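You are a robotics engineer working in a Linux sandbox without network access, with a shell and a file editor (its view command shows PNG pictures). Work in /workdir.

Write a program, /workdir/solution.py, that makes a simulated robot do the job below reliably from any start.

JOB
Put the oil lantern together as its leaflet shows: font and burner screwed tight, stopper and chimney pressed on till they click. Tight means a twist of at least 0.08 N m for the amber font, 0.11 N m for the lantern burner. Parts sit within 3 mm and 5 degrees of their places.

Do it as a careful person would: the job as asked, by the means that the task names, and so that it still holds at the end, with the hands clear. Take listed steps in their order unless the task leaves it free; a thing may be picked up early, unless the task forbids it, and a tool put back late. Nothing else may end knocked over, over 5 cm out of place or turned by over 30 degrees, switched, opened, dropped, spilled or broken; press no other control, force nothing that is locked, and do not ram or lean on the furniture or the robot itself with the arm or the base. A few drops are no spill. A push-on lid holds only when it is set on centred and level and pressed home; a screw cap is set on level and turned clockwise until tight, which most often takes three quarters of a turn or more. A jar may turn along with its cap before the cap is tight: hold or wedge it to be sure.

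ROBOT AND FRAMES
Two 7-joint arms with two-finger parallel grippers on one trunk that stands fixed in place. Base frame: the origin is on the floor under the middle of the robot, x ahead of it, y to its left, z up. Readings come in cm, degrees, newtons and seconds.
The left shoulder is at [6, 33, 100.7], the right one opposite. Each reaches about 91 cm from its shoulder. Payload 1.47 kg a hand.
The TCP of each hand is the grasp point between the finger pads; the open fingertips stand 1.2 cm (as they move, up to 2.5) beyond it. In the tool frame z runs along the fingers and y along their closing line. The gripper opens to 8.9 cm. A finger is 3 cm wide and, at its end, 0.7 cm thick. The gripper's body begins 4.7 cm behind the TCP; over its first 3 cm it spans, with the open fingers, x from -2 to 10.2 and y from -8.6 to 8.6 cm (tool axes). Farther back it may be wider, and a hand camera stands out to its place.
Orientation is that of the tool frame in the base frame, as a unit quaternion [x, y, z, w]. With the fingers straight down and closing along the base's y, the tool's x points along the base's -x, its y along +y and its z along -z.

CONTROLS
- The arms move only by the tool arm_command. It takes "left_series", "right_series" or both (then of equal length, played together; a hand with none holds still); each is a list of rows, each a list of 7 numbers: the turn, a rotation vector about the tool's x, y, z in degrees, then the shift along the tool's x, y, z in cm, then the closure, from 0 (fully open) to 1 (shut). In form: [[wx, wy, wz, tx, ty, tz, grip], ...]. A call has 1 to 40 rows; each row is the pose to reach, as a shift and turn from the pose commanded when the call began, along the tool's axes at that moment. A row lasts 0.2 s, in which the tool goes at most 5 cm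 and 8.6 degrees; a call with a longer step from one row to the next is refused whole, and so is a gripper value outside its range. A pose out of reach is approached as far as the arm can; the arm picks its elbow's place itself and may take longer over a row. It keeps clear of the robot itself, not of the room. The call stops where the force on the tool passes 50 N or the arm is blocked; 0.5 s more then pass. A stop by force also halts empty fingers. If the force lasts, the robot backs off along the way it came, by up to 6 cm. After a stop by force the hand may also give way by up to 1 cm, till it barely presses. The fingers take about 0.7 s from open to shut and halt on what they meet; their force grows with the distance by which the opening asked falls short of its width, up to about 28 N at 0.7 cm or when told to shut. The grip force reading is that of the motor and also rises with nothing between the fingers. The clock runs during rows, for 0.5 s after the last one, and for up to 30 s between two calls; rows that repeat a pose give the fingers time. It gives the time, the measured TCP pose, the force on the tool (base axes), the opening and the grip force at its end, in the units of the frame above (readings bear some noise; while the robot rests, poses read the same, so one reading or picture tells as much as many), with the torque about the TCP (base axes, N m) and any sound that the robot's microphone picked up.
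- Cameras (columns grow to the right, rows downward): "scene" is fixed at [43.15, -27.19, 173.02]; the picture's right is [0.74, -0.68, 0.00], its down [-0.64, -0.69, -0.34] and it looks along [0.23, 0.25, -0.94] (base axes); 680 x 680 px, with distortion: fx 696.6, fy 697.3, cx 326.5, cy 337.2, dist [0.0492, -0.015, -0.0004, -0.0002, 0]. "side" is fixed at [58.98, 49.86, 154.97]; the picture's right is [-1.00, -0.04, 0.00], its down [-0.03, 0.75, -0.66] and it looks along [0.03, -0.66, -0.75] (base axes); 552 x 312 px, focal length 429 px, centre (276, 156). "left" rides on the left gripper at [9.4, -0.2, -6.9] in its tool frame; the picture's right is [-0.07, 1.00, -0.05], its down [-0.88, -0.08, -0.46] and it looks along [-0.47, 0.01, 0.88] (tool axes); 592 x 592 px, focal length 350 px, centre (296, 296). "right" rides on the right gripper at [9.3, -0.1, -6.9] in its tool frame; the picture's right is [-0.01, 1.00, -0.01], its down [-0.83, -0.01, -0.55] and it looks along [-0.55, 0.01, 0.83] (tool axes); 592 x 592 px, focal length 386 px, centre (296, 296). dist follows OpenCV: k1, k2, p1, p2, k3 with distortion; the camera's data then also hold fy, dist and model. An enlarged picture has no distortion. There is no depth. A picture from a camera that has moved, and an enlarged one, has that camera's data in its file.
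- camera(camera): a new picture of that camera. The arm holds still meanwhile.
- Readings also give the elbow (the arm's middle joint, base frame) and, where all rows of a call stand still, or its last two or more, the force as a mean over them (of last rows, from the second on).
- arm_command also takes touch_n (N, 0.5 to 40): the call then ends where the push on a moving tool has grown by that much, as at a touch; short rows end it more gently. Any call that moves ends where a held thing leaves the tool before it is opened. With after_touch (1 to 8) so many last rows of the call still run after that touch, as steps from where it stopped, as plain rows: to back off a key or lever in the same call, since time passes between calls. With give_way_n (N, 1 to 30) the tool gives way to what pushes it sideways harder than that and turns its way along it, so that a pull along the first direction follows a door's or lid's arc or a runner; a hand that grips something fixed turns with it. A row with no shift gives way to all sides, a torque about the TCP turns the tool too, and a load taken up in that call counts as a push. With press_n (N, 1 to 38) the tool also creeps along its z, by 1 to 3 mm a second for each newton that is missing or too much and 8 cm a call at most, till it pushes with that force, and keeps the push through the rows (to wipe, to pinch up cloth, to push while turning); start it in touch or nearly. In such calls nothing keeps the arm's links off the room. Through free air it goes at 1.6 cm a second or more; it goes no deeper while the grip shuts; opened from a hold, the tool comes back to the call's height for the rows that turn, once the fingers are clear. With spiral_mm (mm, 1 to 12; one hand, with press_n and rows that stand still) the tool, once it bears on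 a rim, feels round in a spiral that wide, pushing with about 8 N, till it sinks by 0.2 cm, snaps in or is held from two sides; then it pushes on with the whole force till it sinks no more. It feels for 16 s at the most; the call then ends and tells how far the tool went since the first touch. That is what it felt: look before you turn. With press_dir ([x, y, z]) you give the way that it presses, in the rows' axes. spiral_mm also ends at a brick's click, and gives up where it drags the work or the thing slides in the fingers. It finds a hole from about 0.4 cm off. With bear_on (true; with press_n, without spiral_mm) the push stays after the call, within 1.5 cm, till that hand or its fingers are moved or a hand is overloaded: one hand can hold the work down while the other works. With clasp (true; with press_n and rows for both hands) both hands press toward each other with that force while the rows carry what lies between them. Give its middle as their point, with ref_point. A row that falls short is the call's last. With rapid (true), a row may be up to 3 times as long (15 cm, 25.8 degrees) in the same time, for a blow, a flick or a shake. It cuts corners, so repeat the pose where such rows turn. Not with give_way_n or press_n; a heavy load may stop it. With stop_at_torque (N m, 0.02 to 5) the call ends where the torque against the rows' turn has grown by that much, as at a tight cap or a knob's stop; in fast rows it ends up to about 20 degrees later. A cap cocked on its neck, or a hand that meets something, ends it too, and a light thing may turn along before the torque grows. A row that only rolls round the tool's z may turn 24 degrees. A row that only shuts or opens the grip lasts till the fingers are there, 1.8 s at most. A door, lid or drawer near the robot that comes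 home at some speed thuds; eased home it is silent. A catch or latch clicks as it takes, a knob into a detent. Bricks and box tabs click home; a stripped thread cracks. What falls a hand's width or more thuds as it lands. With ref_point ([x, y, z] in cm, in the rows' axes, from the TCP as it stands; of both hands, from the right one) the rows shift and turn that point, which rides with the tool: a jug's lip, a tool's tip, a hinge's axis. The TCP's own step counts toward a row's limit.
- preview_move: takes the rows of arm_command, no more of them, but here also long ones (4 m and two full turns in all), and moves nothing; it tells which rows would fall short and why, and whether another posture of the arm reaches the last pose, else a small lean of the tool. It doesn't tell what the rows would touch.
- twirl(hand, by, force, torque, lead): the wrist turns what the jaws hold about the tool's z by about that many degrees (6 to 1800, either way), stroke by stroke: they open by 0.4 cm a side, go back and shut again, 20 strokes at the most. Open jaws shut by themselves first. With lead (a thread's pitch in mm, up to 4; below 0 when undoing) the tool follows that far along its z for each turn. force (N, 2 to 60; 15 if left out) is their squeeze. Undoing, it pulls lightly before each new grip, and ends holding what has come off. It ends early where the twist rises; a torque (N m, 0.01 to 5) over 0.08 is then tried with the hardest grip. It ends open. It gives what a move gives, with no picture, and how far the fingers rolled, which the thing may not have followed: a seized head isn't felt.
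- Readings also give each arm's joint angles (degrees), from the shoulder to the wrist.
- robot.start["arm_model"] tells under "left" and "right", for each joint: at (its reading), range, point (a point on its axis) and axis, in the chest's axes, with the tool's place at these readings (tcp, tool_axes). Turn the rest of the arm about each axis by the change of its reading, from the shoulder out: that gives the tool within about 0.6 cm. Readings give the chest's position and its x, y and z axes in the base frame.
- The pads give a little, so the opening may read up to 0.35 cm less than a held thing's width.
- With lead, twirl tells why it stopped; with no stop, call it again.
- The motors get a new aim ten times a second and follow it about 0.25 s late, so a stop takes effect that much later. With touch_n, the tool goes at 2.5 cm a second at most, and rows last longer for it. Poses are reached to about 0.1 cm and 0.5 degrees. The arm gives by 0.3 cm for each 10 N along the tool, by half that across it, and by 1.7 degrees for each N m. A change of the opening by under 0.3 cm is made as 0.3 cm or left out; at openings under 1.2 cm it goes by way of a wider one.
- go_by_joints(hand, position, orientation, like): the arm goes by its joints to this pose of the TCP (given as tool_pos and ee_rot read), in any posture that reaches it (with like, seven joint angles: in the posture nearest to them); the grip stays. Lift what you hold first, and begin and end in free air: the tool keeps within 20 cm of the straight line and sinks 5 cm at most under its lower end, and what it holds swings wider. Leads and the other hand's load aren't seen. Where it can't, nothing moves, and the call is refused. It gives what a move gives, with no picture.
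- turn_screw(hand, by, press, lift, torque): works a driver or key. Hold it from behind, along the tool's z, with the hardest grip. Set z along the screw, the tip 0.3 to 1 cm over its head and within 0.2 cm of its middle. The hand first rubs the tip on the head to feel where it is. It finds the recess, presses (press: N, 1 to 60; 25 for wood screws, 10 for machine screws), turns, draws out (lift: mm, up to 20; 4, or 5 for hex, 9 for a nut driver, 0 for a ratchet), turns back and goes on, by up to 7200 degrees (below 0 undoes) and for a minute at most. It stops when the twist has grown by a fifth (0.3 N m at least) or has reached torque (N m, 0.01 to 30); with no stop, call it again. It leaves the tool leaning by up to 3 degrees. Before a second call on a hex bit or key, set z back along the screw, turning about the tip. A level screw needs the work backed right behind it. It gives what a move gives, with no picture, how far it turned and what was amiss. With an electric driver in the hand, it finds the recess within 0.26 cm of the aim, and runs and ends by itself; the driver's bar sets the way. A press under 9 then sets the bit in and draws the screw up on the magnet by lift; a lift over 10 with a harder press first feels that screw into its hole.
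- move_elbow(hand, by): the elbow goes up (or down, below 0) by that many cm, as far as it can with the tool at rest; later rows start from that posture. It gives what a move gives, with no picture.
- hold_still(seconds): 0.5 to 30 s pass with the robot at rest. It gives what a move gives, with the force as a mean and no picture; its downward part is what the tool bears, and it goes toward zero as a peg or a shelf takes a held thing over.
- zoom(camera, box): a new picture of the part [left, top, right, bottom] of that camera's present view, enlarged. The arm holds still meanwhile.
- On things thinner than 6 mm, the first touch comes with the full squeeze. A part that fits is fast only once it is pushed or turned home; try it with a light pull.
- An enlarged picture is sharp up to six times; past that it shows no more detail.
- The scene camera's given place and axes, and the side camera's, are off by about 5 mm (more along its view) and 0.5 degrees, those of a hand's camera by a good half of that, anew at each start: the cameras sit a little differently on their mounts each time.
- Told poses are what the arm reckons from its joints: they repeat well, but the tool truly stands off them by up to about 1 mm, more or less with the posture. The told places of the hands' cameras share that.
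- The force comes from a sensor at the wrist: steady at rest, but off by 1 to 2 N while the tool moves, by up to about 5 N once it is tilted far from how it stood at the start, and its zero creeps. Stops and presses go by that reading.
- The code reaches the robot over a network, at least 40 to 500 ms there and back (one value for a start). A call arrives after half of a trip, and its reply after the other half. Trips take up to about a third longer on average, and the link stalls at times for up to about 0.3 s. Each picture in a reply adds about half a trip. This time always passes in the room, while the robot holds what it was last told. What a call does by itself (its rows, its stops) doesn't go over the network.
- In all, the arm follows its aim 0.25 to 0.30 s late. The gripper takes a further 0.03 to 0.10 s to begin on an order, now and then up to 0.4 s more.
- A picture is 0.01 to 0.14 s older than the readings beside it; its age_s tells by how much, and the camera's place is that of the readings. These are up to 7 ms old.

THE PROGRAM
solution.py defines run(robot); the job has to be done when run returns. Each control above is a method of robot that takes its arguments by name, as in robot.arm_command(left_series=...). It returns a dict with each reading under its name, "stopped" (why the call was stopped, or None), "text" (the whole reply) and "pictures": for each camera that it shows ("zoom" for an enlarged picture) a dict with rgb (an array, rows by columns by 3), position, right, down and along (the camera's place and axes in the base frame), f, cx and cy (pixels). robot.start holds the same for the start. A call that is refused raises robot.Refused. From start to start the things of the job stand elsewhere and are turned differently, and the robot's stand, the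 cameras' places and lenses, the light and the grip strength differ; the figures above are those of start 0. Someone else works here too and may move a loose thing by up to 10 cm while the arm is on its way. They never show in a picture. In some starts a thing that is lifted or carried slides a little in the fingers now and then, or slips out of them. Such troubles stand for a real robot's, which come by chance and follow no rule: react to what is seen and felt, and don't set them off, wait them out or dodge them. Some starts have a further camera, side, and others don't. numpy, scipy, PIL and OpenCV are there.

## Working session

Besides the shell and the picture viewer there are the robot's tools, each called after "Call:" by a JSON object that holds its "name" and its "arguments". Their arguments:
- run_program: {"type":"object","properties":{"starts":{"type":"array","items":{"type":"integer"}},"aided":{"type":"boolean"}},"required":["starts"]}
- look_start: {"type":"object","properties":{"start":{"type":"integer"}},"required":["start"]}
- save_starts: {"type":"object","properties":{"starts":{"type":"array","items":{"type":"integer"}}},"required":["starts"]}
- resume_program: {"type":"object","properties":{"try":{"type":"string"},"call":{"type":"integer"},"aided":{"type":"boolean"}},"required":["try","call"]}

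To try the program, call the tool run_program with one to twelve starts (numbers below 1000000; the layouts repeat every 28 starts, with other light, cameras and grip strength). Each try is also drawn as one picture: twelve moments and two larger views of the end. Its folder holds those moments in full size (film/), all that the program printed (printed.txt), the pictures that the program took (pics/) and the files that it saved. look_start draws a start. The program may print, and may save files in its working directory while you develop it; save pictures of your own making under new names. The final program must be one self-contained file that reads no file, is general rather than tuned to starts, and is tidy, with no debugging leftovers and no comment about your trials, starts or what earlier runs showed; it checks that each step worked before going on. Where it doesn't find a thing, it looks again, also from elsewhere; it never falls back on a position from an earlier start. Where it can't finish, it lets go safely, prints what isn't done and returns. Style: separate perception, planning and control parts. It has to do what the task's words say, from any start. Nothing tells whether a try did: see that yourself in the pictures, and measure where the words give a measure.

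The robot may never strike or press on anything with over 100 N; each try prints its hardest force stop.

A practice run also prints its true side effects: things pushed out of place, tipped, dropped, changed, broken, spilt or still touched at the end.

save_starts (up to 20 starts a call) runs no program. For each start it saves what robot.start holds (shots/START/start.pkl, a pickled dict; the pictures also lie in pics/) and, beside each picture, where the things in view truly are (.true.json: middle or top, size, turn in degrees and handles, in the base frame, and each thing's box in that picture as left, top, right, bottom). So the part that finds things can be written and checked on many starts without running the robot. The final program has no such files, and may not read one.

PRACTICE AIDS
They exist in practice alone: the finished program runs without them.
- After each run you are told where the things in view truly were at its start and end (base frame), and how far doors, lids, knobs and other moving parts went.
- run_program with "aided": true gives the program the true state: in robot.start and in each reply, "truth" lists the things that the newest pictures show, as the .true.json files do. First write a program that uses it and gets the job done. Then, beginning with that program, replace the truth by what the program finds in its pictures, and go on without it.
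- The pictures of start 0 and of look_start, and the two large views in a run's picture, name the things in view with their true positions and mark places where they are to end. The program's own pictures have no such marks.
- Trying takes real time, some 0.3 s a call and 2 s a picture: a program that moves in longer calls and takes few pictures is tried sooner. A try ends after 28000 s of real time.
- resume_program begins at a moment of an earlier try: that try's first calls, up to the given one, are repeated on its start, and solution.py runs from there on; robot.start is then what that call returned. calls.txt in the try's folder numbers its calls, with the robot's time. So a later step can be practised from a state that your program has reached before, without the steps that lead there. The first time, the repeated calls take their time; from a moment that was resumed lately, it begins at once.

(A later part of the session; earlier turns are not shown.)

```bash
cd /workdir && cat src/c_edges.py src/d_search.py
```

```text
# ----------------------------------------------------------------------------------------
# Perception
# ----------------------------------------------------------------------------------------

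FEWEST_EDGES = 25
GLASS_SHARE = 0.26
LIKELY_SHARE = 0.35
SURE_SHARE = 0.5
CLEAR_SHARE = 0.7
SMALL = 1.5
FINE = (0.12, 0.1, 0.07, 0.05, 0.04, 0.03, 0.03)


@dataclass
class Camera:
    """A pinhole camera. hand holds the pose and the opening of the gripper that it rides on."""
    pose: Pose
    f: float
    centre: np.ndarray
    size: np.ndarray
    hand: tuple = None

    def project(self, points):
        q = self.pose.into(points)
        return self.centre + self.f * q[..., :2] / np.maximum(q[..., 2:], 0.1)

    def shows(self, points, margin=4):
        uv = self.project(points)
        return np.all((uv >= margin) & (uv <= self.size - 1 - margin), axis=-1)

    def ray(self, uv):
        return self.pose.R @ unit(np.r_[uv - self.centre, self.f])

    def pixels_per_cm(self, point):
        return self.f / max(self.pose.into(point)[2], 1.0)

    def outline(self, points, tangents):
        """Pixels and unit normals of points on edges."""
        uv = self.project(points)
        along = unit(self.project(points + 0.01 * tangents) - uv + 1e-12)
        return uv, np.stack([-along[..., 1], along[..., 0]], -1)

    def unhidden(self, points, bodies):
        """Which points show past the bodies, which are pairs of shape and pose."""
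        seen = np.ones(len(points), bool)
        depth = np.arange(0.26, 5.5, 0.04) ** 2
        rays = points[:, None] + depth[None, :, None] * unit(self.pose.p - points)[:, None]
        spread = np.linalg.norm(points - points.mean(0), axis=1).max()
        for shape, pose in bodies:
            if shape.opaque and flat(pose.into(rays.mean(0))).min() < shape.radius + spread:
                seen &= ~shape.contains(pose.into(rays)).any(1)
        return seen

    def visible_edges(self, shape, pose, others=()):
        """The edges of a part that show past itself, other bodies and the camera's own hand."""
        points, tangents = shape.edges(pose.into(self.pose.p))
        seen = self.shows(pose.out(points)) & self.unhidden(pose.out(points), [(shape, pose), *others])
        if self.hand is not None:
            tool, width = self.hand
            seen &= ~fingers_hide(tool.into(self.pose.p), tool.into(pose.out(points)), width)
        return points[seen], tangents[seen]


class View(Camera):
    """A picture with the camera that took it; error is the arm's misreading, correction that of the mount."""

    def __init__(self, picture, correction, hand=None, error=Pose(np.zeros(3))):
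        axes = np.column_stack([picture["right"], picture["down"], picture["along"]])
        self.told = Pose(np.array(picture["position"], float), Rotation.from_matrix(axes).as_matrix())
        self.rgb = np.asarray(picture["rgb"])
        super().__init__(error @ self.told @ correction, picture["f"], np.array([picture["cx"], picture["cy"]]) - 0.5,
                         np.array(self.rgb.shape[1::-1]), hand)
        if picture.get("dist") is not None:
            ideal = np.array([[self.f, 0, self.centre[0]], [0, self.f, self.centre[1]], [0, 0, 1]])
            lens = ideal + np.diag([0, picture.get("fy", self.f) - self.f, 0])
            self.rgb = cv2.undistort(self.rgb, lens, np.array(picture["dist"], float), None, ideal)
        self.tones = np.sqrt(self.rgb.astype(np.float32) * 255 + 500)
        self.smooth = cv2.GaussianBlur(self.tones, (0, 0), 1.0)


def sample(image, uv, border=cv2.BORDER_REPLICATE):
    uv = uv.astype(np.float32)
    return cv2.remap(image, uv[..., 0], uv[..., 1], cv2.INTER_LINEAR, borderMode=border)


def edge_field(image, half):
    """Edge direction at each pixel as (cos, sin) of twice its angle; faint edges count less."""
    gx = cv2.Scharr(image, cv2.CV_32F, 1, 0) / 32
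    gy = cv2.Scharr(image, cv2.CV_32F, 0, 1) / 32
    xx, yy, xy = (gx * gx).sum(2), (gy * gy).sum(2), (gx * gy).sum(2)
    return np.dstack([xx - yy, 2 * xy]) / (xx + yy + half ** 2)[..., None]


def doubled(normals):
    """Edge directions in the form that edge_field gives."""
    x, y = normals.T
    return np.stack([x * x - y * y, 2 * x * y], -1)


def nearest_edges(view, uv, normals, reach):
    """Offset in pixels and weight of the likeliest edge along each normal."""
    steps = np.arange(-np.ceil(reach) - 2, np.ceil(reach) + 2.5)
    sideways = np.stack([normals[:, 1], -normals[:, 0]], -1)[:, None]
    line = uv[:, None] + steps[None, :, None] * normals[:, None]
    lanes = [sample(view.smooth, line + k * sideways) for k in (-2, 0, 2)]
    profile = sum(lanes) / 3
    across = np.linalg.norm(profile[:, 2:] - profile[:, :-2], axis=2) / 2
    along = np.linalg.norm(lanes[2] - lanes[0], axis=2)[:, 2:-2] / 4
    before, here, after = across[:, :-2], across[:, 1:-1], across[:, 2:]
    peak = (here >= before) & (here > after) & (along < 0.5 * here)
    offsets = steps[2:-2] + np.clip(0.5 * (after - before) / (2 * here - before - after + 1e-6), -0.5, 0.5)
    merit = peak * here / (here + 6.0) * np.exp(-1.5 * (offsets / reach) ** 2)
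    rows, best = np.arange(len(uv)), merit.argmax(1)
    strength = here[rows, best] * (merit[rows, best] > 0)
    return offsets[rows, best], strength ** 2 / (strength ** 2 + 2.0 ** 2)


def likely_poses(view, shape, guesses, span, others, count=4):
    """The guesses, shifted level by up to span, whose edges agree best with the picture."""
    step = max(0.045, span / 26)
    middle = guesses[len(guesses) // 2].out(shape.rims[:, 1].mean() * UP)
    blur = max(1.0, 0.5 * step * view.pixels_per_cm(middle))
    directions = edge_field(cv2.GaussianBlur(view.tones, (0, 0), blur), 3.0 / blur)
    ticks = np.arange(-round(span / step), round(span / step) + 1) * step
    shifts = np.stack(np.meshgrid(ticks, ticks, 0.0), -1).reshape(-1, 3)
    found = []
    for guess in guesses:
        points, tangents = view.visible_edges(shape, guess, others)
        if len(points) < FEWEST_EDGES:
            continue
        keep = slice(None, None, max(1, len(points) // 160))
        points, tangents = guess.out(points[keep]), tangents[keep] @ guess.R.T
        wanted = doubled(view.outline(points, tangents)[1])
        seen = sample(directions, view.project(points[None] + shifts[:, None]), cv2.BORDER_CONSTANT)
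        score = (seen * wanted).sum((1, 2)) / (len(points) + FEWEST_EDGES)
        grid = score.reshape(len(ticks), -1)
        peaks = np.flatnonzero(grid >= cv2.dilate(grid, np.ones((5, 5))))
        found += [(score[k], guess.shifted(shifts[k])) for k in peaks[np.argsort(-score[peaks])][:count]]
    found.sort(key=lambda item: -item[0])
    return [pose for score, pose in found[:count] if score > 0.7 * found[0][0]]


def refine_pose(views, shape, start, rise, lean, others, reaches=FINE):
    """Lays a part's edges on the pictures; returns its pose and the share of its edges that they confirm.

    rise and lean are the spreads allowed in height and tilt, reaches tell how far off edges are sought.
    """
    edges = [(view, *view.visible_edges(shape, start, others)) for view in views]
    if min(len(points) for _, points, _ in edges) < FEWEST_EDGES:
        return start, 0.0
    pivot = start.out(edges[0][1][:, 2].mean() * UP)
    x, sigma = np.zeros(5), np.array([0.5, 0.5, rise, lean, lean])

    def placed(x):
        return start.turned(rotation(start.R[:, :2] @ x[3:]), pivot).shifted(x[:3])
    for reach in reaches:
        pose, matrix, vector, shares = placed(x), np.diag(sigma ** -2.0), -x / sigma ** 2, []
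        for view, points, tangents in edges:
            uv, normals = view.outline(pose.out(points), tangents @ pose.R.T)
            density = view.pixels_per_cm(pivot)
            width = max(reach * density, 2.0)
            offset, weight = nearest_edges(view, uv, normals, width)
            shares.append(float(np.mean(weight * (abs(offset) < max(1.0, 0.022 * density)))))
            slope = np.stack([((view.project(placed(x + d).out(points)) - uv) * normals).sum(1) / d.sum()
                              for d in np.diag(sigma * 1e-2)], 1)
            weight = weight / (1 + (2.5 * offset / width) ** 2) / (2.0 + 0.04 * density) ** 2
            matrix += slope.T @ (slope * weight[:, None])
            vector += slope.T @ (weight * offset)
        x = x + np.linalg.solve(matrix, vector)
    return placed(x), min(shares)


def best_of(fits, default=None):
    return max(fits, key=lambda fit: fit[1], default=(default, 0.0))


def fit_pose(view, shape, guesses, span, rise=0.07, lean=0.01, others=()):
    """The pose of a part near one of the guesses, and the share of its edges that the picture confirms."""
    starts = likely_poses(view, shape, guesses, span, others)
    return best_of([refine_pose([view], shape, start, rise, lean, others) for start in starts], guesses[0])


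# Colours as (red against white, green against red, blue against red).
BRASS, AMBER, OPAL, FELT = (0.42, 0.75, 0.32), (0.41, 0.6, 0.4), (0.85, 1.0, 0.96), (0.75, 0.98, 0.91)

# How the parts look from afar: circles as (radius, height, 1 if lighter inside, -1 if darker,
# else 0) and bands as (inner radius, outer radius, height, colour).
LOOKS = {
    "ring": ([(5.6, 3.2, 0), (4.7, 2.85, 0), (1.92, 0.3, 0), (1.29, 0.3, 0)], [(4.9, 5.4, 3.2, BRASS)]),
    "shade": ([(5.9, 2.4, 1), (2.33, 8.4, -1)], [(3.8, 5.3, 4.5, OPAL)]),
    "font": ([(4.35, 3.5, -1)], [(2.4, 3.2, 4.8, AMBER), (3.2, 4.0, 4.3, AMBER), (0, 1.5, 6.8, BRASS)]),
    "foot": ([(4.9, 0.4, 0), (4.9, 0.4, -1), (1.75, 3.85, 0)], [(2.2, 4.5, 1.3, BRASS), (0, 2.0, 3.8, BRASS)]),
    "chimney": ([(1.72, 13.0, -1), (1.24, 13.0, 1)], []),
    "burner": ([(2.37, 3.4, 0)], [(0, 2.1, 3.3, BRASS)]),
    "wick": ([(0.93, 2.3, 1), (0.6, 2.3, -1)], [(0.65, 0.9, 2.3, FELT)]),
    "spreader": ([(0.81, 2.45, 0)], [(0, 0.55, 2.5, BRASS)]),
    "stopper": ([(0.7, 1.2, 0)], [(0, 0.45, 1.5, BRASS)]),
}


class Overview:
    """A picture laid over a rectangle of the table, in which parts are sought."""

    def __init__(self, view, low, high, cell, white):
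        self.view, self.cell, self.white = view, cell, white
        x, y = np.meshgrid(np.arange(low[0], high[0], cell), np.arange(low[1], high[1], cell))
        self.grid = np.dstack([x, y, np.zeros_like(x)])

    def _layer(self, image, height):
        return sample(image, self.view.project(self.grid + height * UP))

    def _offsets(self, radius):
        ticks = np.arange(-int(radius / self.cell) - 3, int(radius / self.cell) + 4) * self.cell
        x, y = np.meshgrid(ticks, ticks)
        return np.hypot(x, y), np.arctan2(y, x)

    def roundness(self, radius, height, lighter):
        """For each place, the share of a circle round it that lies on an edge."""
        layer = cv2.GaussianBlur(self._layer(self.view.tones, height), (0, 0), 0.8)
        r, angle = self._offsets(radius)
        weight = np.exp(-(1.4 * (r - radius) / self.cell) ** 2)

        def agreement(vectors, turns):
            return sum(cv2.filter2D(vectors[..., k], -1, weight * wave(turns * angle) / weight.sum())
                       for k, wave in enumerate((np.cos, np.sin)))
        share = agreement(edge_field(layer, 7.0), 2)
        if lighter:
            slope = np.dstack(np.gradient(layer.mean(2))[::-1])
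            share = np.minimum(share, -lighter * agreement(slope / np.hypot(flat(slope), 4.0)[..., None], 1))
        return share

    def off_colour(self, inner, outer, height, colour):
        """For each place, how unlike that colour a band round it is, from 0 to 1."""
        r, _ = self._offsets(outer)
        weight = (r >= inner) & (r <= outer)
        band = cv2.filter2D(self._layer(self.view.rgb, height) / self.white, -1, weight / weight.sum()) + 0.01
        error = (np.log(band[..., 0] / colour[0]) / 0.5) ** 2
        error += (((band[..., 1:] / band[..., :1] - colour[1:]) / (0.15, 0.3)) ** 2).sum(2)
        return error / (1 + error)

    def candidates(self, name, scale, level, count):
        """The likeliest places of a part that stands at that level, each with its score."""
        circles, bands = LOOKS[name]
        score = np.mean([self.roundness(r * scale, level + z * scale, lighter) for r, z, lighter in circles], axis=0)
        for inner, outer, z, colour in bands:
            score -= self.off_colour(inner * scale, outer * scale, level + z * scale, colour) / len(bands)
        score[~self.view.shows(self.grid + level * UP)] = -9
        span = int(1.5 * circles[0][0] / self.cell) | 1
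        peaks = np.argwhere((score >= cv2.dilate(score, np.ones((span, span)))) & (score > -9))
        peaks = sorted(map(tuple, peaks), key=lambda peak: -score[peak])[:count]
        return [(self.grid[peak] + level * UP, float(score[peak])) for peak in peaks]

    def places(self, bench, name, unsure):
        """Where a part may stand, the likeliest first; only the unsure parts leave their places free."""
        unsure = [*unsure, *bench.along_with(name)]
        taken = [(bench.shapes[other], pose) for other, pose in bench.poses.items() if other not in unsure]
        found = [(place, score) for level in bench.levels(name)
                 for place, score in self.candidates(name, bench.scale, level, 12)
                 if level == bench.ground(name, place)
                 and all(flat(place - pose.p) > shape.radius for shape, pose in taken)]
        return [place for place, _ in sorted(found, key=lambda one: -one[1])]


def ways_up(spacing):
    """Rotations that point a part's axis every way."""
    return [rotation(azimuth * UP) @ rotation([0, lean, 0]) for lean in range(0, 181, spacing)
            for azimuth in np.linspace(0, 360, int(1 + 360 / spacing * np.sin(np.radians(lean))), endpoint=False)]


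class Sieve:
    """A picture in which a part is sought that may lie any way up, about as far off as middle."""
    SIZE = 32

    def __init__(self, view, shape, middle, blanked=()):
        self.view, self.shape, self.middle = view, shape, middle
        self.shrink = self.SIZE / shape.extent / view.pixels_per_cm(middle)
        blank = np.zeros(view.rgb.shape[:2], np.uint8)
        for other, pose in blanked:
            skin = view.project(pose.out(other.skin())).astype(np.int32).reshape(len(other.section), -1, 2)
            for k in range(skin.shape[1]):
                cv2.fillConvexPoly(blank, cv2.convexHull(np.vstack([skin[:, k - 1], skin[:, k]])), 1)
        directions = edge_field(view.smooth, 1.0) * (1 - cv2.dilate(blank, np.ones((7, 7))))[..., None]
        directions = cv2.resize(directions, None, fx=self.shrink, fy=self.shrink, interpolation=cv2.INTER_AREA)
        self.directions = cv2.GaussianBlur(directions, (0, 0), 0.8) - cv2.GaussianBlur(directions, (0, 0), self.SIZE)

    def scores(self, R):
        """For each cell, how well the part agrees with the picture if its middle lies there and it is turned by R."""
        view, half, pose = self.view, 3 * self.SIZE // 2, Pose(self.middle - R @ self.shape.middle, R)
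        points, tangents = self.shape.edges(pose.into(view.pose.p))
        seen = view.unhidden(pose.out(points), [(self.shape, pose)])
        uv, normals = view.outline(pose.out(points[seen]), tangents[seen] @ R.T)
        cells = np.round((uv - view.project(self.middle)) * self.shrink).astype(int).clip(-half, half) + half
        template = np.zeros((2 * half + 1, 2 * half + 1, 2), np.float32)
        template[cells[:, 1], cells[:, 0]] = doubled(normals)
        template /= flat(template).sum() + self.SIZE
        return sum(cv2.filter2D(self.directions[..., k], -1, template[..., k], borderType=cv2.BORDER_CONSTANT)
                   for k in (0, 1))

    def ray(self, column, row):
        return self.view.ray((np.array([column, row]) + 0.5) / self.shrink - 0.5)

    def best(self, R):
        _, score, _, cell = cv2.minMaxLoc(self.scores(R))
        return score, self.ray(*cell)

    def places(self):
        """Where the part's middle may be, the likeliest first."""
        score = functools.reduce(np.maximum, map(self.scores, ways_up(15)))
        peaks = np.argwhere((score >= cv2.dilate(score, np.ones((2 * self.SIZE + 1,) * 2))) & (score > 0.05))
        rays = [self.ray(column, row) for row, column in peaks[np.argsort(-score[tuple(peaks.T)])]]
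        return [self.view.pose.p + ray * (self.middle - self.view.pose.p)[2] / ray[2] for ray in rays]


def crossing(eyes, rays, near):
    """Where rays from the eyes meet, or a single one passes near a point, and by how much they miss."""
    planes = [np.eye(3) - np.outer(ray, ray) for ray in rays] + [0.01 * np.eye(3)]
    offsets = [plane @ point for plane, point in zip(planes, [*eyes, near])]
    point, miss = np.linalg.lstsq(np.vstack(planes), np.hstack(offsets), rcond=None)[:2]
    return point, np.sqrt(miss[0])


def any_pose(views, shape, near, others):
    """The pose of a part that lies any way up with its middle near a point, and the share of its edges that show."""
    def settled(guess):
        rough, _ = refine_pose(views, shape, guess, 0.7, 12.0, others, shape.extent * np.linspace(0.1, 0.04, 4))
        return refine_pose(views, shape, rough, 0.7, 8.0, others)
    sieves, guesses = [Sieve(view, shape, near) for view in views], []
    for R in ways_up(10):
        scores, rays = zip(*(sieve.best(R) for sieve in sieves))
        middle, miss = crossing([view.pose.p for view in views], rays, near)
        guesses.append((Pose(middle - R @ shape.middle, R), np.mean(scores) / (1 + (5 * miss / shape.extent) ** 2)))
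    pose, share = best_of(settled(guess) for guess, _ in sorted(guesses, key=lambda guess: -guess[1])[:12])
    nudged = [pose.turned(rotation(4 * pose.R @ heading(a)), pose.out(shape.middle)) for a in range(0, 360, 45)]
    return best_of([(pose, share), *(refine_pose(views, shape, start, 0.7, 3.0, others) for start in nudged)])
```

```bash
cd /workdir && cat src/e_eyes.py; cat sm; cat st.py; ls runs | tail -30
```

```text
def find_gap(view, bench, ring):
    """The ring's pose with its x axis midway between two spokes."""
    ring = facing(ring, 0.0)
    spokes = np.linspace(2.3, 3.3, 12)[:, None, None] * heading(np.arange(360.0)) + 0.2 * UP
    band = sample(view.smooth, view.project(ring.out(spokes * bench.scale))).mean(0)
    contrast = np.linalg.norm(band - ndimage.median_filter(band, (25, 1), mode="wrap"), axis=1)
    contrast = np.sqrt(ndimage.uniform_filter1d(contrast, 7, mode="wrap").clip(0))
    return facing(ring, contrast.reshape(3, 120).sum(0).argmax() + 60.0)


def find_filler(view, bench, font):
    """The font's pose with its x axis to the filler, or None."""
    guesses = [facing(font, a) @ Pose(FILLER_ON_FONT * bench.scale) for a in range(0, 360, 6)]
    filler, share = fit_pose(view, bench.shapes["filler"], guesses, 0.18, 0.15, others=[(bench.shapes["font"], font)])
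    return facing(font, azimuth_of(facing(font, 0).into(filler.p))) if share > SURE_SHARE else None


def find_any_way_up(views, bench, name, near):
    """The pose of a part from several views of a point near its middle, or None."""
    shape = bench.shapes[name]
    others = bench.bodies(without=bench.along_with(name))
    pose, share = any_pose(views, shape.fallen, near, others)
    if name == "wick" and pose.axis @ (views[0].hand[0].axis + views[-1].hand[0].axis) > 0:
        pose = pose.turned(rotation(180 * pose.R[:, 0]), pose.out(shape.middle))
    if pose.lean < 5:
        standing, standing_share = refine_pose(views, shape, pose.turned(swing(pose.axis, UP), pose.out(2 * shape.middle)), 0.5, 0.01, others)
        if standing_share > share - 0.1:
            pose, share = standing, standing_share
    if share < (SURE_SHARE if shape.opaque else GLASS_SHARE) or not bench.may_lie(name, pose):
        return None
    return with_turn(views[0], bench, name, facing(pose, azimuth_of(pose.axis)))


def with_turn(view, bench, name, pose):
    """The pose with its x axis where it belongs, for the parts that aren't round."""
    if name == "ring":
        return find_gap(view, bench, pose)
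    return (name == "font" and find_filler(view, bench, pose)) or pose


def solve_mount(sightings):
    """How a hand camera truly sits, the joints' offsets, the kit's scale and the ring's place.

    Each sighting holds the joints' axes, the camera's told pose and the pose in its frame of a
    level ring of scale 1.
    """
    def errors(x):
        correction = Pose(x[:3], rotation(x[3:6]))
        rings = [misreading(axes, x[6:13]) @ told @ correction @ Pose(seen.p * x[13], seen.R)
                 for axes, told, seen in sightings]
        return np.concatenate([x[:3] / 0.4, x[3:6] / 0.5, x[6:13] / 0.15,
                               *[np.r_[(ring.p - x[14:]) / 0.02, ring.axis[:2] / 0.0015] for ring in rings]])
    _, told, seen = sightings[0]
    fit = least_squares(errors, np.r_[np.zeros(13), 1.0, told.out(seen.p)], loss="soft_l1", f_scale=2.0)
    if abs(fit.fun).max() > 6:
        raise Lost("the sightings of the shade ring disagree")
    return Pose(fit.x[:3], rotation(fit.x[3:6])), fit.x[6:13], fit.x[13], fit.x[14:]


class Eye:
    """One camera, with the arm that it rides on, if any."""

    def __init__(self, robot, name, arm=None):
        self.robot, self.name, self.arm = robot, name, arm
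        self.correction = Pose(np.zeros(3))
        self.lens = View(robot.start["pictures"][name], self.correction)
        self.mount = arm.tool.inverse() @ self.lens.told if arm else self.lens.told
        self.white = None

    def hand(self):
        return (self.arm.tool, self.arm.width) if self.arm else None

    def view(self, picture):
        return View(picture, self.correction, self.hand(), self.arm.error if self.arm else Pose(np.zeros(3)))

    def camera(self, hand):
        """The camera as it would stand with the hand in that state."""
        told = hand[0] @ self.mount if hand else self.mount
        return Camera(told @ self.correction, self.lens.f, self.lens.centre, self.lens.size, hand)

    def whole(self):
        view = self.view(self.robot.camera(camera=self.name)["pictures"][self.name])
        if self.white is None:
            pixels = view.rgb.reshape(-1, 3)
            self.white = np.median(pixels[pixels.min(1) >= np.percentile(pixels.min(1), 95)], axis=0)
        return view

    def close_up(self, points, margin):
        """An enlarged picture of the points, with that much room round them."""
        camera = self.camera(self.hand())
        uv = camera.project(points).clip(0, camera.size)
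        side = np.ptp(uv, axis=0).max() + 2 * margin * camera.pixels_per_cm(points.mean(0))
        side = int(np.clip(side, camera.size.min() / 6 + 1, camera.size.min()))
        corner = np.clip((uv.min(0) + uv.max(0) - side) / 2, 0, camera.size - side).astype(int)
        reply = self.robot.zoom(camera=self.name, box=[*corner.tolist(), *(corner + side).tolist()])
        return self.view(reply["pictures"]["zoom"])

    def picture_of(self, shape, pose, margin):
        return self.close_up(pose.out(shape.edges(UP)[0]), margin)

    def spot_ring(self, low, high, levels):
        """Roughly where a ring of scale 1 stands, on a table at one of those levels."""
        overview = Overview(self.whole(), low, high, 0.2, self.white)
        found = [one for level in levels for one in overview.candidates("ring", 1.0, level, 1)]
        return max(found, key=lambda one: one[1])[0]

    def sight_ring(self, shape, place, span, depth):
        """The view and the pose of a ring near place, whose distance is known only to that share."""
        view = self.picture_of(shape, Pose(place), span + 0.3)
        guesses = [Pose(place + k * (place - view.pose.p)) for k in np.arange(-depth, depth + 1e-6, 0.01)]
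        ring, share = fit_pose(view, shape, guesses, span, rise=2.0, lean=3.0)
        if share < SURE_SHARE:
            raise Lost("the shade ring is not to be seen")
        return view, refine_pose([view], shape, ring, 2.0, 3.0, ())[0]

    def align(self, bench):
        """Corrects this camera's place by the ring, whose place is known."""
        view, ring = self.sight_ring(bench.shapes["ring"], bench.poses["ring"].p, 3.0, 0.03)
        self.correction = self.correction.shifted((bench.poses["ring"].p - ring.p) @ view.told.R)

    def confirm(self, bench, name, place, span=0.6):
        """The pose of a part that seems to stand at place, and the share of its edges that show."""
        shape = bench.shapes[name]
        view = self.close_up(place + shape.skin(), span + 0.3)
        pose, share = fit_pose(view, shape, [Pose(place)], span)
        pose.p[2] = place[2]
        return with_turn(view, bench, name, pose), share

    def survey(self, bench, names, low, high):
        """Seeks upright parts in a rectangle of the table, notes their poses and returns those not found."""
        wide, near, missing = Overview(self.whole(), low, high, 0.2, self.white), None, list(names)
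        for name in sorted((name for name in LOOKS if name in names), key=lambda name: name not in bench.lantern[1:]):
            overview = wide
            if bench.shapes[name].radius < SMALL:
                centre = bench.holder or bench.poses.get("burner")
                if centre is None:
                    continue
                overview = near = near or Overview(self.close_up(centre.p[None], 19), centre.p - 19, centre.p + 19,
                                                   0.07, self.white)
            fits = []
            for place in overview.places(bench, name, missing)[:6]:
                fits.append(self.confirm(bench, name, place))
                if fits[-1][1] > CLEAR_SHARE:
                    break
            pose, share = best_of(fits)
            if share > SURE_SHARE:
                bench.note(name, pose)
                missing.remove(name)
        return missing

    def glance(self, bench):
        """Notes the larger things that show at a new place; hidden ones are taken to stand where they did."""
        view = self.whole()
        for name in bench.things():
            if name in bench.poses and bench.shapes[name].radius > SMALL and not bench.has_fallen(name):
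                old = bench.poses[name].p
                for place in Overview(view, old - 18, old + 18, 0.2, self.white).places(bench, name, [])[:1]:
                    if 1.5 < flat(place - old) < 12:
                        pose, share = self.confirm(bench, name, place)
                        if share > SURE_SHARE:
                            bench.note(name, pose)

    def leads(self, bench, name, place):
        """Points round a place at which a part may lie, any way up; the likeliest first."""
        shape, others = bench.shapes[name].fallen, bench.bodies(without=bench.along_with(name))
        middle = np.r_[place[:2], bench.ground(name, place) + min(shape.radius, shape.height / 2)]
        points = Sieve(self.close_up(middle[None], 12 + shape.extent), shape, middle, others).places()[:5]
        fits = [any_pose([self.close_up(point[None], 1.3 * shape.extent + 0.3)], shape, point, others)
                for point in points]
        return [pose.out(shape.middle) for pose, share in sorted(fits, key=lambda fit: -fit[1]) if share > LIKELY_SHARE]

    def locate(self, bench, name, span, held=(), lean=0.01, rise=0.07, with_filler=False):
        """The exact pose of a part that is within span of where it is thought to be."""
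        shape, guess = bench.shape(name), bench.pose(name)
        view = self.picture_of(shape, guess, span + (2.4 if name == "font" and not held else 0.3))
        others = [body for body in bench.bodies() if body[0] is not shape] + list(held)
        pose, share = fit_pose(view, shape, [guess], span, rise, lean, others)
        if share < SURE_SHARE:
            raise Lost(f"the {name} is not where it was")
        if name == "ring" and name not in bench.lantern:
            return find_gap(view, bench, pose)
        turned = find_filler(view, bench, pose) if name == "font" and not held else None
        if with_filler and not turned:
            raise Lost("the font's filler is not to be seen")
        return turned or pose

    def held(self, bench, name, grip):
        """The pose in the tool frame of a part that was held as in grip, but may have slid."""
        shape, tool = bench.shapes[name], self.arm.tool
        guess, pads = tool @ grip, tool.out(fingertip(self.arm.width) * UP)
        view = self.picture_of(shape, guess, 0.9)
        pose, share = fit_pose(view, shape, [guess], 0.3, lean=3.0)
        free, free_share = refine_pose([view], shape, pose, 1.0, 3.0, ())
        if abs(free.p[2] - guess.p[2]) > 0.15 and free_share > share + 0.03:
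            pose, share = free, free_share
        droops, slides = (range(-18, 19, 2), [0.0]) if PARTS[name].aside else ([0], np.arange(-0.4, 1.7, 0.2))
        for enough, pitches in ((0.72, [0]), (0.6, range(-24, 25, 4))):
            if share < enough:
                guesses = [guess.turned(rotation(tool.R @ [droop, pitch, 0]), pads).shifted(-slide * UP)
                           for droop, pitch, slide in itertools.product(droops, pitches, slides)]
                slid, slid_share = fit_pose(view, shape, guesses, 0.35, rise=1.0, lean=5.0)
                if slid_share > share + 0.03:
                    pose, share = slid, slid_share
        if share < SURE_SHARE:
            raise Lost(f"the {name} can't be made out in the hand")
        return tool.inverse() @ pose
#!/bin/bash
# summary of the logs of run N
for d in /workdir/runs/$1_*; do echo "== $(basename $d)"; grep -E "${2:-CAL|residuals|HELD|INSERT|!!|END|plan }" $d/log.txt | uniq | cut -c1-170; done
import glob,re,sys
for f in sorted(glob.glob('runs/%s*/log.txt'%sys.argv[1])):
    o=[]
    for l in open(f):
        if 'HELD' in l:
            v=[float(x) for x in re.findall(r'-?\d+\.\d*(?:e[-+]\d+)?',l)]
            if max(map(abs,v[:2]))>.2 or abs(v[2])>.12 or max(map(abs,v[3:]))>2: o.append(re.sub(' +',' ',l.strip()))
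        elif l.startswith('!!') and not l.startswith('!! locate') or re.search('INSERT.*False|TIGHT False',l): o.append(re.sub(' +',' ',l.strip())[:110])
        elif re.search('heard: (?!snap)',l): o.append(l[l.index('heard'):].strip())
        elif l.startswith('END'): o.append('END %d'%(l.count("'")//2))
    print(f[5:-8],' | '.join(o))
025_start12
025_start14
025_start16
025_start17
025_start25
025_start3
025_start5
025_start6
025_start7
025_start9
026_start100
026_start101
026_start102
026_start103
026_start104
026_start105
026_start106
026_start107
026_start108
026_start109
026_start110
026_start111
027_start1
027_start10
027_start12
027_start3
027_start5
027_start6
027_start7
027_start9
```

```bash
cd /workdir && for s in 3 12; do echo "=== $s"; grep -nE '!!|RIGHT|ANY2|TRUE|^> (stand_up|take|search|survey|move_lantern|set_on)' runs/027_start$s/log.txt | sed -n '12,200p' | cut -c1-170 | grep -v "^.*TRUE.*leaflet" | awk 'NR<=70'; done
```

```text
=== 3
57:> move_lantern font
58:> take foot
70:      TRUE lantern foot [70.1, -11.5, 76.8] tilt 0 z [74.6, 79.1]
72:      TRUE lantern foot [68.7, -12.1, 76.7] tilt 0 z [74.4, 78.9]
74:      TRUE lantern foot [68.7, -12.1, 76.0] tilt 0 z [73.7, 78.2]
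80:> set_on font
81:> take font
92:      TRUE peg holder [58.5, 35.5, 74.5] tilt 0 z [73.7, 75.3]
95:      TRUE amber font [74.2, 7.1, 78.2] tilt 0 z [74.7, 81.7]
97:      TRUE amber font [70.0, -19.0, 81.0] tilt 0 z [77.5, 84.5]
103:      TRUE amber font [68.7, -12.0, 81.9] tilt 0 z [78.4, 85.4]
108:      TRUE amber font [68.7, -12.1, 81.3] tilt 0 z [77.9, 84.8]
122:      TRUE amber font [68.7, -12.0, 80.9] tilt 0 z [77.5, 84.4]
166:> set_on stopper
167:> take stopper
178:      TRUE filler stopper [59.1, 16.2, 76.0] tilt 0 z [75.2, 76.7]
180:      TRUE filler stopper [70.5, -14.3, 86.4] tilt 0 z [85.6, 87.2]
186:      TRUE filler stopper [70.3, -14.2, 83.9] tilt 0 z [83.2, 84.7]
191:      TRUE filler stopper [70.4, -14.3, 83.5] tilt 0 z [82.7, 84.3]
199:      TRUE filler stopper [70.3, -14.2, 86.4] tilt 0 z [85.6, 87.2]
205:      TRUE filler stopper [70.3, -14.2, 83.9] tilt 0 z [83.2, 84.7]
209:      TRUE filler stopper [70.4, -14.3, 83.5] tilt 0 z [82.8, 84.3]
249:> set_on ring
250:> take ring
255:      TRUE shade ring [62.4, -18.3, 75.5] tilt 0 z [73.7, 77.4]
258:!! locate Lost the ring is not where it was 
262:!! locate Lost the ring is not where it was 
266:!! locate Lost the ring is not where it was 
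270:!! locate Lost the ring is not where it was 
273:> survey ring
289:> search ring
293:  ANY2 fit[62] ring share 0.80 [ 62.36 -18.3   75.57] near [ 62.32 -18.36  75.54] lean 0.14 az 154.01
295:> set_on ring
296:> take ring
307:      TRUE shade ring [62.5, -18.2, 76.5] tilt 0 z [74.6, 78.3]
309:      TRUE lantern foot [69.2, -11.5, 76.0] tilt 1 z [73.7, 78.4]
310:      TRUE shade ring [63.7, -15.3, 86.1] tilt 50 z [79.7, 92.5]
311:      TRUE amber font [69.3, -11.4, 81.0] tilt 1 z [77.5, 84.5]
312:      TRUE filler stopper [71.1, -13.7, 83.4] tilt 1 z [82.7, 84.2]
317:!! held Lost the ring can't be made out in the hand 
318:      TRUE shade ring [63.7, -15.1, 86.2] tilt 49 z [79.8, 92.5]
323:!! held Lost the ring can't be made out in the hand 
324:      TRUE shade ring [66.0, -17.3, 86.0] tilt 49 z [79.7, 92.3]
329:!! held Lost the ring can't be made out in the hand 
330:      TRUE shade ring [62.6, -11.8, 86.2] tilt 50 z [80.0, 92.4]
335:!! held Lost the ring can't be made out in the hand 
336:      TRUE shade ring [63.7, -15.4, 86.2] tilt 50 z [79.9, 92.4]
341:!! held Lost the ring can't be made out in the hand 
342:!! set_on Trouble the ring does not go into its seat 
344:      TRUE shade ring [61.8, -19.1, 76.6] tilt 32 z [71.2, 82.0]
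349:      TRUE shade ring [60.7, -19.2, 75.6] tilt 1 z [73.7, 77.5]
350:      TRUE glass chimney [57.6, -26.8, 80.0] tilt 0 z [73.7, 86.4]
353:> survey ring
369:> search ring
373:  ANY2 fit[91] ring share 0.89 [ 60.67 -19.19  75.54] near [ 60.65 -19.22  75.54] lean 0.03 az -69.40
375:> set_on ring
376:> take ring
390:      TRUE shade ring [60.7, -19.2, 76.5] tilt 0 z [74.6, 78.4]
392:      TRUE shade ring [65.7, -13.5, 88.5] tilt 0 z [86.6, 90.3]
398:      TRUE shade ring [69.2, -11.5, 86.5] tilt 0 z [84.6, 88.4]
400:      TRUE shade ring [69.2, -11.5, 85.9] tilt 0 z [84.0, 87.7]
408:> set_on burner
409:> take burner
421:      TRUE lantern burner [58.3, 11.1, 77.7] tilt 0 z [75.1, 80.3]
423:      TRUE lantern burner [64.1, -1.5, 86.6] tilt 0 z [84.0, 89.2]
425:      TRUE lantern burner [39.7, -0.4, 51.2] tilt 118 z [47.2, 55.2]
427:!! INJECT burner 0.58
428:!! set_on Slipped injected 
430:      TRUE lantern burner [25.8, -7.7, 2.0] tilt 61 z [-2.0, 6.0]
432:> survey burner
=== 12
47:> survey
59:> move_lantern font
60:> take foot
70:      TRUE lantern foot [73.1, -24.4, 77.3] tilt 0 z [75.0, 79.5]
72:      TRUE lantern foot [71.4, -24.3, 77.1] tilt 0 z [74.9, 79.4]
74:      TRUE lantern foot [71.4, -24.3, 76.4] tilt 0 z [74.2, 78.7]
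80:> set_on font
81:> take font
91:      TRUE amber font [68.2, -39.4, 78.6] tilt 0 z [75.2, 82.1]
93:      TRUE amber font [71.6, -28.4, 82.8] tilt 0 z [79.4, 86.3]
99:      TRUE amber font [71.5, -24.3, 82.5] tilt 0 z [79.0, 85.9]
103:      TRUE amber font [71.5, -24.3, 81.8] tilt 0 z [78.3, 85.2]
120:      TRUE lantern foot [71.6, -24.1, 76.4] tilt 0 z [74.2, 78.7]
121:      TRUE amber font [71.6, -24.1, 81.4] tilt 0 z [78.0, 84.9]
162:> set_on stopper
163:> take stopper
179:      TRUE filler stopper [57.2, 2.9, 76.4] tilt 0 z [75.6, 77.2]
181:      TRUE filler stopper [65.7, -11.2, 78.6] tilt 0 z [77.8, 79.4]
183:      TRUE filler stopper [67.6, -14.2, 75.0] tilt 180 z [74.2, 75.7]
185:!! INJECT stopper 0.45
186:!! set_on Slipped injected 
189:> survey stopper
206:> search stopper
210:  ANY2 fit[50] stopper share 0.88 [ 67.56 -14.23  74.93] near [ 67.38 -14.25  74.95] lean 179.60 az 150.89
216:> stand_up stopper
217:> take stopper
221:  RIGHT stopper cost 20.95 49/0/-1 -9/-2/14 goal [ 70.21 -37.1   75.48] lean 119.80 grip [-0.4   0.    1.74]
225:  RIGHT stopper cost 20.94 49/0/-1 -9/-2/14 goal [ 70.2  -37.14  75.48] lean 119.80 grip [-0.4   0.    1.74]
231:      TRUE filler stopper [67.5, -14.2, 75.9] tilt 180 z [75.2, 76.7]
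233:      TRUE filler stopper [69.5, -37.2, 76.3] tilt 120 z [75.1, 77.4]
236:      TRUE filler stopper [69.5, -37.2, 76.2] tilt 120 z [75.1, 77.4]
239:      TRUE filler stopper [69.5, -37.2, 75.1] tilt 120 z [74.0, 76.3]
241:      TRUE filler stopper [70.0, -37.5, 74.9] tilt 90 z [74.1, 75.6]
244:> search stopper
248:  ANY2 fit[58] stopper share 0.64 [ 69.95 -37.57  74.83] near [ 69.48 -37.29  75.09] lean 90.46 az -168.28
249:> take stopper
253:  RIGHT stopper cost 32.36 64/14/16 -11/16/-54 goal [ 68.98 -37.62  74.22] lean 5.00 grip [-0.51  0.    3.3 ]
256:  RIGHT stopper cost 32.35 64/14/16 -11/16/-54 goal [ 69.01 -37.6   74.22] lean 5.00 grip [-0.51  0.    3.3 ]
265:      TRUE filler stopper [70.0, -37.5, 75.8] tilt 90 z [75.1, 76.6]
267:      TRUE filler stopper [68.9, -37.5, 76.1] tilt 5 z [75.3, 77.0]
270:      TRUE filler stopper [69.0, -37.5, 75.0] tilt 5 z [74.1, 75.8]
273:      TRUE filler stopper [69.0, -37.5, 75.0] tilt 0 z [74.2, 75.7]
276:> search stopper
283:  ANY2 fit[63] stopper share 0.82 [ 69.01 -37.58  75.  ] near [ 68.98 -37.53  74.92] lean 0.56 az 12.28
284:> set_on stopper
285:> take stopper
296:      TRUE filler stopper [69.0, -37.5, 75.9] tilt 0 z [75.2, 76.7]
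298:      TRUE filler stopper [74.3, -25.2, 87.0] tilt 0 z [86.2, 87.8]
305:      TRUE filler stopper [74.3, -25.2, 84.6] tilt 1 z [83.8, 85.3]
307:      TRUE filler stopper [74.3, -25.1, 84.0] tilt 1 z [83.2, 84.7]
340:> set_on ring
341:> take ring
351:      TRUE shade ring [56.8, -18.8, 77.0] tilt 0 z [75.1, 78.8]
353:      TRUE shade ring [67.5, -23.6, 88.9] tilt 0 z [87.1, 90.7]
359:      TRUE shade ring [71.6, -24.2, 86.9] tilt 0 z [85.1, 88.8]
361:      TRUE shade ring [71.6, -24.2, 86.3] tilt 0 z [84.5, 88.2]
370:> set_on burner
371:> take burner
383:      TRUE lantern burner [58.8, -2.1, 78.1] tilt 0 z [75.5, 80.7]
385:      TRUE lantern burner [65.8, -14.7, 86.9] tilt 0 z [84.3, 89.6]
387:      TRUE flame spreader [61.3, -9.5, 75.8] tilt 81 z [74.5, 77.1]
388:      TRUE lantern burner [47.0, -10.8, 74.9] tilt 31 z [71.2, 78.7]
390:!! INJECT burner 0.55
391:!! set_on Slipped injected 
393:      TRUE lantern burner [15.1, -9.1, 6.9] tilt 65 z [2.6, 11.2]
395:> survey burner
415:> search burner
419:  ANY2 fit[92] burner share 0.10 [58.92 -0.34 73.56] near [59.12 -1.96 77.14] lean 140.28 az 102.45
422:  ANY2 fit[94] burner share 0.37 [ 71.89 -24.5   81.24] near [ 71.56 -24.22  86.67] lean 170.57 az -42.73
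433:  ANY2 fit[101] burner share 0.15 [ 74.07 -23.77  73.92] near [ 78.53 -22.3   77.9 ] lean 150.77 az 149.27
```

```bash
cd /workdir && s=1; n=$(grep -n 'INJECT spreader' runs/027_start$s/log.txt | cut -d: -f1); tail -n +$((n-8)) runs/027_start$s/log.txt | grep -E '!!|RIGHT|ANY2|TRUE|plan|^> (stand_up|take|search|survey|move_lantern|set_on)' | cut -c1-150 | head -50; echo; s=6; n=$(grep -n 'INJECT stopper' runs/027_start$s/log.txt | cut -d: -f1); tail -n +$((n-8)) runs/027_start$s/log.txt | grep -vE 'fit\[[0-9]+\] confirm' | cut -c1-170 | head -62
```

```text
      TRUE flame spreader [55.0, -4.3, 75.9] tilt 1 z [74.6, 77.3]
      TRUE flame spreader [54.6, -9.9, 85.5] tilt 1 z [84.2, 86.8]
      TRUE flame spreader [55.6, -9.1, 74.3] tilt 62 z [72.7, 76.0]
!! INJECT spreader 0.40
!! set_on Slipped injected 
      TRUE flame spreader [57.8, -13.8, 73.9] tilt 81 z [72.7, 75.1]
> survey spreader
> search spreader
  ANY2 fit[147] spreader share 0.21 [52.1  -5.57 72.6 ] near [55.05 -4.4  74.93] lean 31.69 az 6.20
  ANY2 fit[149] spreader share 0.58 [ 53.71 -21.03  88.81] near [ 53.7  -21.07  89.21] lean 173.46 az 124.93
> move_lantern spreader
> take burner
  plan burner cost 0.15 tilt 0 roll 0 2 slack 21.37 10.52 sweep 0
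  plan burner cost 0.19 tilt 0 roll 0 2 slack 21.32 10.19 sweep 0
      TRUE lantern foot [53.8, -20.9, 76.5] tilt 0 z [74.1, 78.9]
      TRUE shade ring [53.7, -21.0, 86.9] tilt 0 z [84.9, 88.9]
      TRUE round wick [53.7, -21.0, 88.6] tilt 0 z [87.4, 89.8]
      TRUE amber font [53.7, -21.0, 81.7] tilt 0 z [78.0, 85.4]
      TRUE filler stopper [55.9, -18.8, 84.3] tilt 0 z [83.5, 85.1]
      TRUE lantern burner [53.4, -20.7, 87.2] tilt 0 z [84.4, 90.0]
      TRUE lantern foot [61.1, -12.4, 76.5] tilt 10 z [73.1, 80.0]
      TRUE shade ring [62.6, -11.3, 86.8] tilt 10 z [83.5, 90.2]
      TRUE round wick [62.8, -11.1, 88.4] tilt 10 z [87.1, 89.8]
      TRUE flame spreader [57.1, -14.4, 73.9] tilt 81 z [72.6, 75.2]
      TRUE amber font [61.8, -11.8, 81.7] tilt 10 z [77.1, 86.3]
      TRUE filler stopper [63.8, -8.9, 83.7] tilt 10 z [82.8, 84.6]
      TRUE lantern burner [62.2, -11.1, 87.1] tilt 10 z [83.8, 90.5]
> stand_up spreader
> take spreader
  RIGHT spreader cost 0.04 62/3/0 -2/0/0 goal [ 55.86 -23.81  74.99] lean 112.23 grip [2.23 0.   0.86]
!! locate Lost the spreader is not where it was 
!! locate Lost the spreader is not where it was 
!! locate Lost the spreader is not where it was 
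!! locate Lost the spreader is not where it was 
> survey spreader
> search spreader
  ANY2 fit[169] spreader share 0.10 [ 54.11 -22.33  92.1 ] near [ 53.71 -21.03  88.81] lean 81.41 az -158.71
  ANY2 fit[171] spreader share 0.47 [ 62.63 -11.51  88.42] near [ 62.8  -11.18  89.21] lean 19.63 az 29.61
  ANY2 fit[178] spreader share 0.37 [59.12 -9.09 81.53] near [58.72 -9.22 74.63] lean 22.23 az 79.98
  ANY2 fit[180] spreader share 0.28 [58.91 -9.41 75.11] near [58.92 -9.15 74.31] lean 99.71 az 120.21
  ANY2 fit[187] spreader share 0.13 [ 37.94 -12.55  74.45] near [ 39.42 -13.63  74.56] lean 59.70 az -136.29
  ANY2 fit[189] spreader share 0.16 [ 39.75 -13.95  71.59] near [ 40.24 -13.56  73.55] lean 116.07 az 90.27
  ANY2 fit[191] spreader share 0.39 [58.18 -8.33 83.36] near [ 57.42 -10.05  73.8 ] lean 72.53 az -41.53
  ANY2 fit[193] spreader share 0.17 [ 34.45 -16.69  71.44] near [ 34.23 -19.44  74.56] lean 134.35 az -105.29
  ANY2 fit[195] spreader share 0.19 [ 59.35 -15.71  76.53] near [ 60.52 -16.05  74.34] lean 80.73 az -8.26
  ANY2 fit[202] spreader share 0.24 [ 57.91 -10.29  77.14] near [58.95 -9.15 74.14] lean 78.62 az -121.62
  ANY2 fit[209] spreader share 0.26 [ 58.91 -14.03  80.5 ] near [ 60.16 -13.04  75.05] lean 11.45 az 47.68
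  ANY2 fit[211] spreader share 0.19 [ 39.82 -12.36  74.19] near [ 41.71 -13.47  74.  ] lean 68.31 az 149.56
  ANY2 fit[213] spreader share 0.24 [52.62 -5.68 72.87] near [54.9  -5.51 74.29] lean 21.30 az 50.94
  ANY2 fit[215] spreader share 0.34 [57.67 -6.25 73.98] near [57.41 -9.84 73.16] lean 85.12 az -7.55

    #152 338.10 reach_down/lower 11 [56.98 14.58 77.56] F [ 0.4  0.1 -0. ] M 0.00 w 2.53 q 37 60 9 56 -9 63 6 
    #153 339.80 take/grip 3 [56.98 14.59 77.55] F [ 0.  -0.   0.1] M 0.00 w 1.41 q 37 60 9 56 -9 63 6 
      TRUE filler stopper [56.5, 14.2, 76.0] tilt 0 z [75.2, 76.8]
    #154 342.10 set_on/shift 8 [56.97 14.58 78.58] F [-0.2  0.3 -0.1] M 0.02 w 1.41 q 37 60 10 56 -9 64 6 
      TRUE filler stopper [60.1, 7.6, 80.8] tilt 0 z [80.0, 81.6]
    #155 345.30 set_on/_travel 12 [60.6   8.08 83.39] F [ 0.   0.2 -0.2] M 0.00 w 1.41 q 31 52 10 61 -8 67 0 
      TRUE filler stopper [69.4, 7.4, 74.4] tilt 90 z [73.6, 75.3]
    #156 346.60 set_on/_travel 3 [62.54  4.45 79.13] F [-0.2  0.7  0.3] M -0.01 w 2.43 q 27 53 9 66 -8 60 -3 
!! INJECT stopper 0.20
!! set_on Slipped injected 
> put_back
      TRUE filler stopper [79.5, 5.5, 74.4] tilt 90 z [73.6, 75.2]
    #157 347.90 let_go/rise 3 [62.54  4.42 79.11] F [-0.2  0.1 -0.2] M 0.00 w 2.43 q 27 53 9 66 -8 61 -3 
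> survey stopper
      TRUE filler stopper [80.5, 5.3, 74.4] tilt 90 z [73.7, 75.1]
    #158 350.60 _travel/travel 10 [62.52  4.51 92.74] F [-0.1  0.2 -0.3] M 0.00 w 2.43 q 28 48 10 53 -7 79 -4 
    #159 356.20 _travel/travel 24 [ 28.1  -42.27 108.24] F [ 0.1 -0.  -0.3] M 0.01 w 2.43 q -2 -48 -12 135 -9 91 0 
    #160 357.50 park/swing_to  [ 28.06 -42.02 108.31] F [-0.2  0.   0.1] M 0.02 w 2.43 q -23 -47 0 136 0 91 -13 
  fit[49] find_filler filler share 0.85 [ 71.78 -13.49  82.39] d [ 4.85  2.48 -0.01] lean 0.00
> face font
    #172 367.30 _travel/travel 20 [ 65.62 -17.25  93.83] F [-0.   0.2 -0.3] M 0.01 w 2.43 q -4 22 23 97 -12 50 7 
  fit[58] locate font share 0.81 [ 69.91 -16.02  77.6 ] d [-0.09 -0.05 -0.01] lean 0.00
  fit[59] find_filler filler share 0.86 [ 71.69 -13.51  82.39] d [4.85 2.51 0.  ] lean 0.00
> search stopper
    #174 369.10 search/open 1 [ 65.61 -17.24  93.8 ] F [-0.1  0.  -0.2] M 0.02 w 6.05 q -4 22 23 97 -12 50 7 
    #175 372.50 _travel/travel 13 [57.12  5.47 92.79] F [-0.2  0.4 -0. ] M 0.00 w 6.05 q -2 38 42 85 3 57 -15 
    #177 376.00 _travel/travel 13 [47.84 15.39 92.77] F [ 0.   0.3 -0.4] M -0.04 w 6.05 q 42 33 20 83 -42 67 36 
  ANY2 fit[60] stopper share 0.27 [56.29 13.99 74.4 ] near [56.53 14.17 75.08] lean 143.98 az -143.86
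    #179 387.20 _travel/travel 19 [ 68.57 -21.55  97.43] F [-0.2  0.1 -0. ] M 0.00 w 6.05 q -17 31 25 81 15 65 -21 
    #181 390.80 _travel/travel 13 [64.59 -8.47 97.35] F [ 0.1  0.  -0.2] M 0.00 w 6.05 q 22 29 11 81 -35 69 31 
  ANY2 fit[62] stopper share 0.59 [ 71.71 -13.53  82.88] near [ 71.69 -13.51  83.65] lean 1.31 az -138.10
    #183 398.30 _travel/travel 3 [64.58 -8.48 97.35] F [-0.   0.1 -0.2] M -0.01 w 6.05 q 22 29 11 81 -35 69 31 
    #184 403.30 _travel/travel 21 [ 28.09 -41.99 108.6 ] F [-0.3 -0.1 -0.2] M 0.01 w 6.05 q 1 -48 -13 134 -10 93 1 
    #185 404.70 park/swing_to  [ 28.05 -41.99 108.25] F [-0.2  0.1 -0.1] M 0.00 w 6.05 q -23 -47 0 136 0 91 -13 
  ANY1 fit[64] stopper share 0.47 [67.44 24.6  75.45] near [64.76 22.76 74.44] lean 7.93 az -140.48
  ANY1 fit[65] stopper share 0.43 [64.9  22.46 75.34] near [61.91 20.45 74.44] lean 33.67 az -141.19
  ANY1 fit[66] stopper share 0.51 [67.42 24.59 75.87] near [59.58 23.15 74.44] lean 18.46 az -116.67
  ANY1 fit[67] stopper share 0.46 [64.81 22.81 74.1 ] near [62.24 25.55 74.44] lean 20.27 az -95.30
  ANY1 fit[68] stopper share 0.67 [55.73  5.02 73.46] near [50.55 11.01 74.44] lean 40.75 az -95.48
    #192 481.60 _travel/travel 22 [47.14  7.06 92.56] F [0.1 0.4 0.1] M -0.03 w 6.05 q 6 32 58 100 -57 73 49 
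    #194 484.60 _travel/travel 10 [42.66  3.53 92.74] F [-0.1  0.1  0. ] M -0.03 w 6.05 q -11 2 65 133 -72 39 82 
  ANY2 fit[69] stopper share 0.51 [55.55  4.3  76.45] near [55.73  5.02 73.46] lean 7.44 az -50.60
> fit stopper
> face font
    #196 493.60 _travel/travel 3 [42.66  3.54 92.75] F [-0.   0.1  0.2] M -0.05 w 6.05 q -11 2 65 133 -72 39 82 
    #197 498.60 _travel/travel 21 [ 28.01 -41.98 108.22] F [-0.3  0.1  0.1] M 0.01 w 6.05 q 5 -50 -16 135 -12 93 4 
    #198 500.10 park/swing_to  [ 28.04 -42.05 108.28] F [-0.2  0.4 -0.2] M 0.01 w 6.05 q -23 -47 0 136 0 91 -13 
    #199 504.90 _travel/travel 20 [ 65.49 -17.17  94.01] F [ 0.   0.1 -0.1] M 0.00 w 6.05 q -5 22 23 98 -11 50 7 
  fit[71] locate font share 0.80 [ 69.91 -16.03  77.61] d [-0.01 -0.01 -0.  ] lean 0.00
  fit[72] find_filler filler share 0.85 [ 71.68 -13.52  82.4 ] d [4.85 2.51 0.  ] lean 0.00
> set_on stopper
> take stopper
    #201 506.70 take/open 1 [ 65.48 -17.17  94.01] F [-0.   0.2  0. ] M 0.00 w 2.43 q -5 22 23 98 -11 50 7 
  fit[74] find_filler filler share 0.20 [ 70.83 -12.16  82.4 ] d [ 0.    1.07 -0.  ] lean 0.00
  plan stopper cost 22.27 tilt 7 roll -96 27 slack 10.16 2.59 sweep 0
    #205 512.70 _travel/travel 20 [56.04  3.5  81.8 ] F [-0.  -0.  -0.1] M 0.01 w 2.43 q 21 40 16 87 -4 54 96 
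  fit[76] locate stopper share 0.57 [55.57  4.3  75.67] d [ 0.08 -0.08 -0.01] lean 7.44
  plan stopper cost 15.03 tilt 7 roll 42 27 slack 9.67 2.59 sweep 0
> reach_down [55.95  4.55 78.97]
    #208 519.30 _travel/travel 25 [55.95  4.55 81.45] F [-0.1  0.   0.1] M 0.02 w 2.43 q 4 48 42 85 -26 58 -29 
    #209 521.60 reach_down/lower 8 [55.87  4.53 79.02] F [-0.2  0.3  0.2] M 0.02 w 2.43 q 3 51 41 85 -28 56 -28 
    #210 523.10 take/grip 3 [55.87  4.52 79.03] F [0.  0.  0.1] M 0.03 w 1.92 q 3 51 41 85 -28 56 -28 
```

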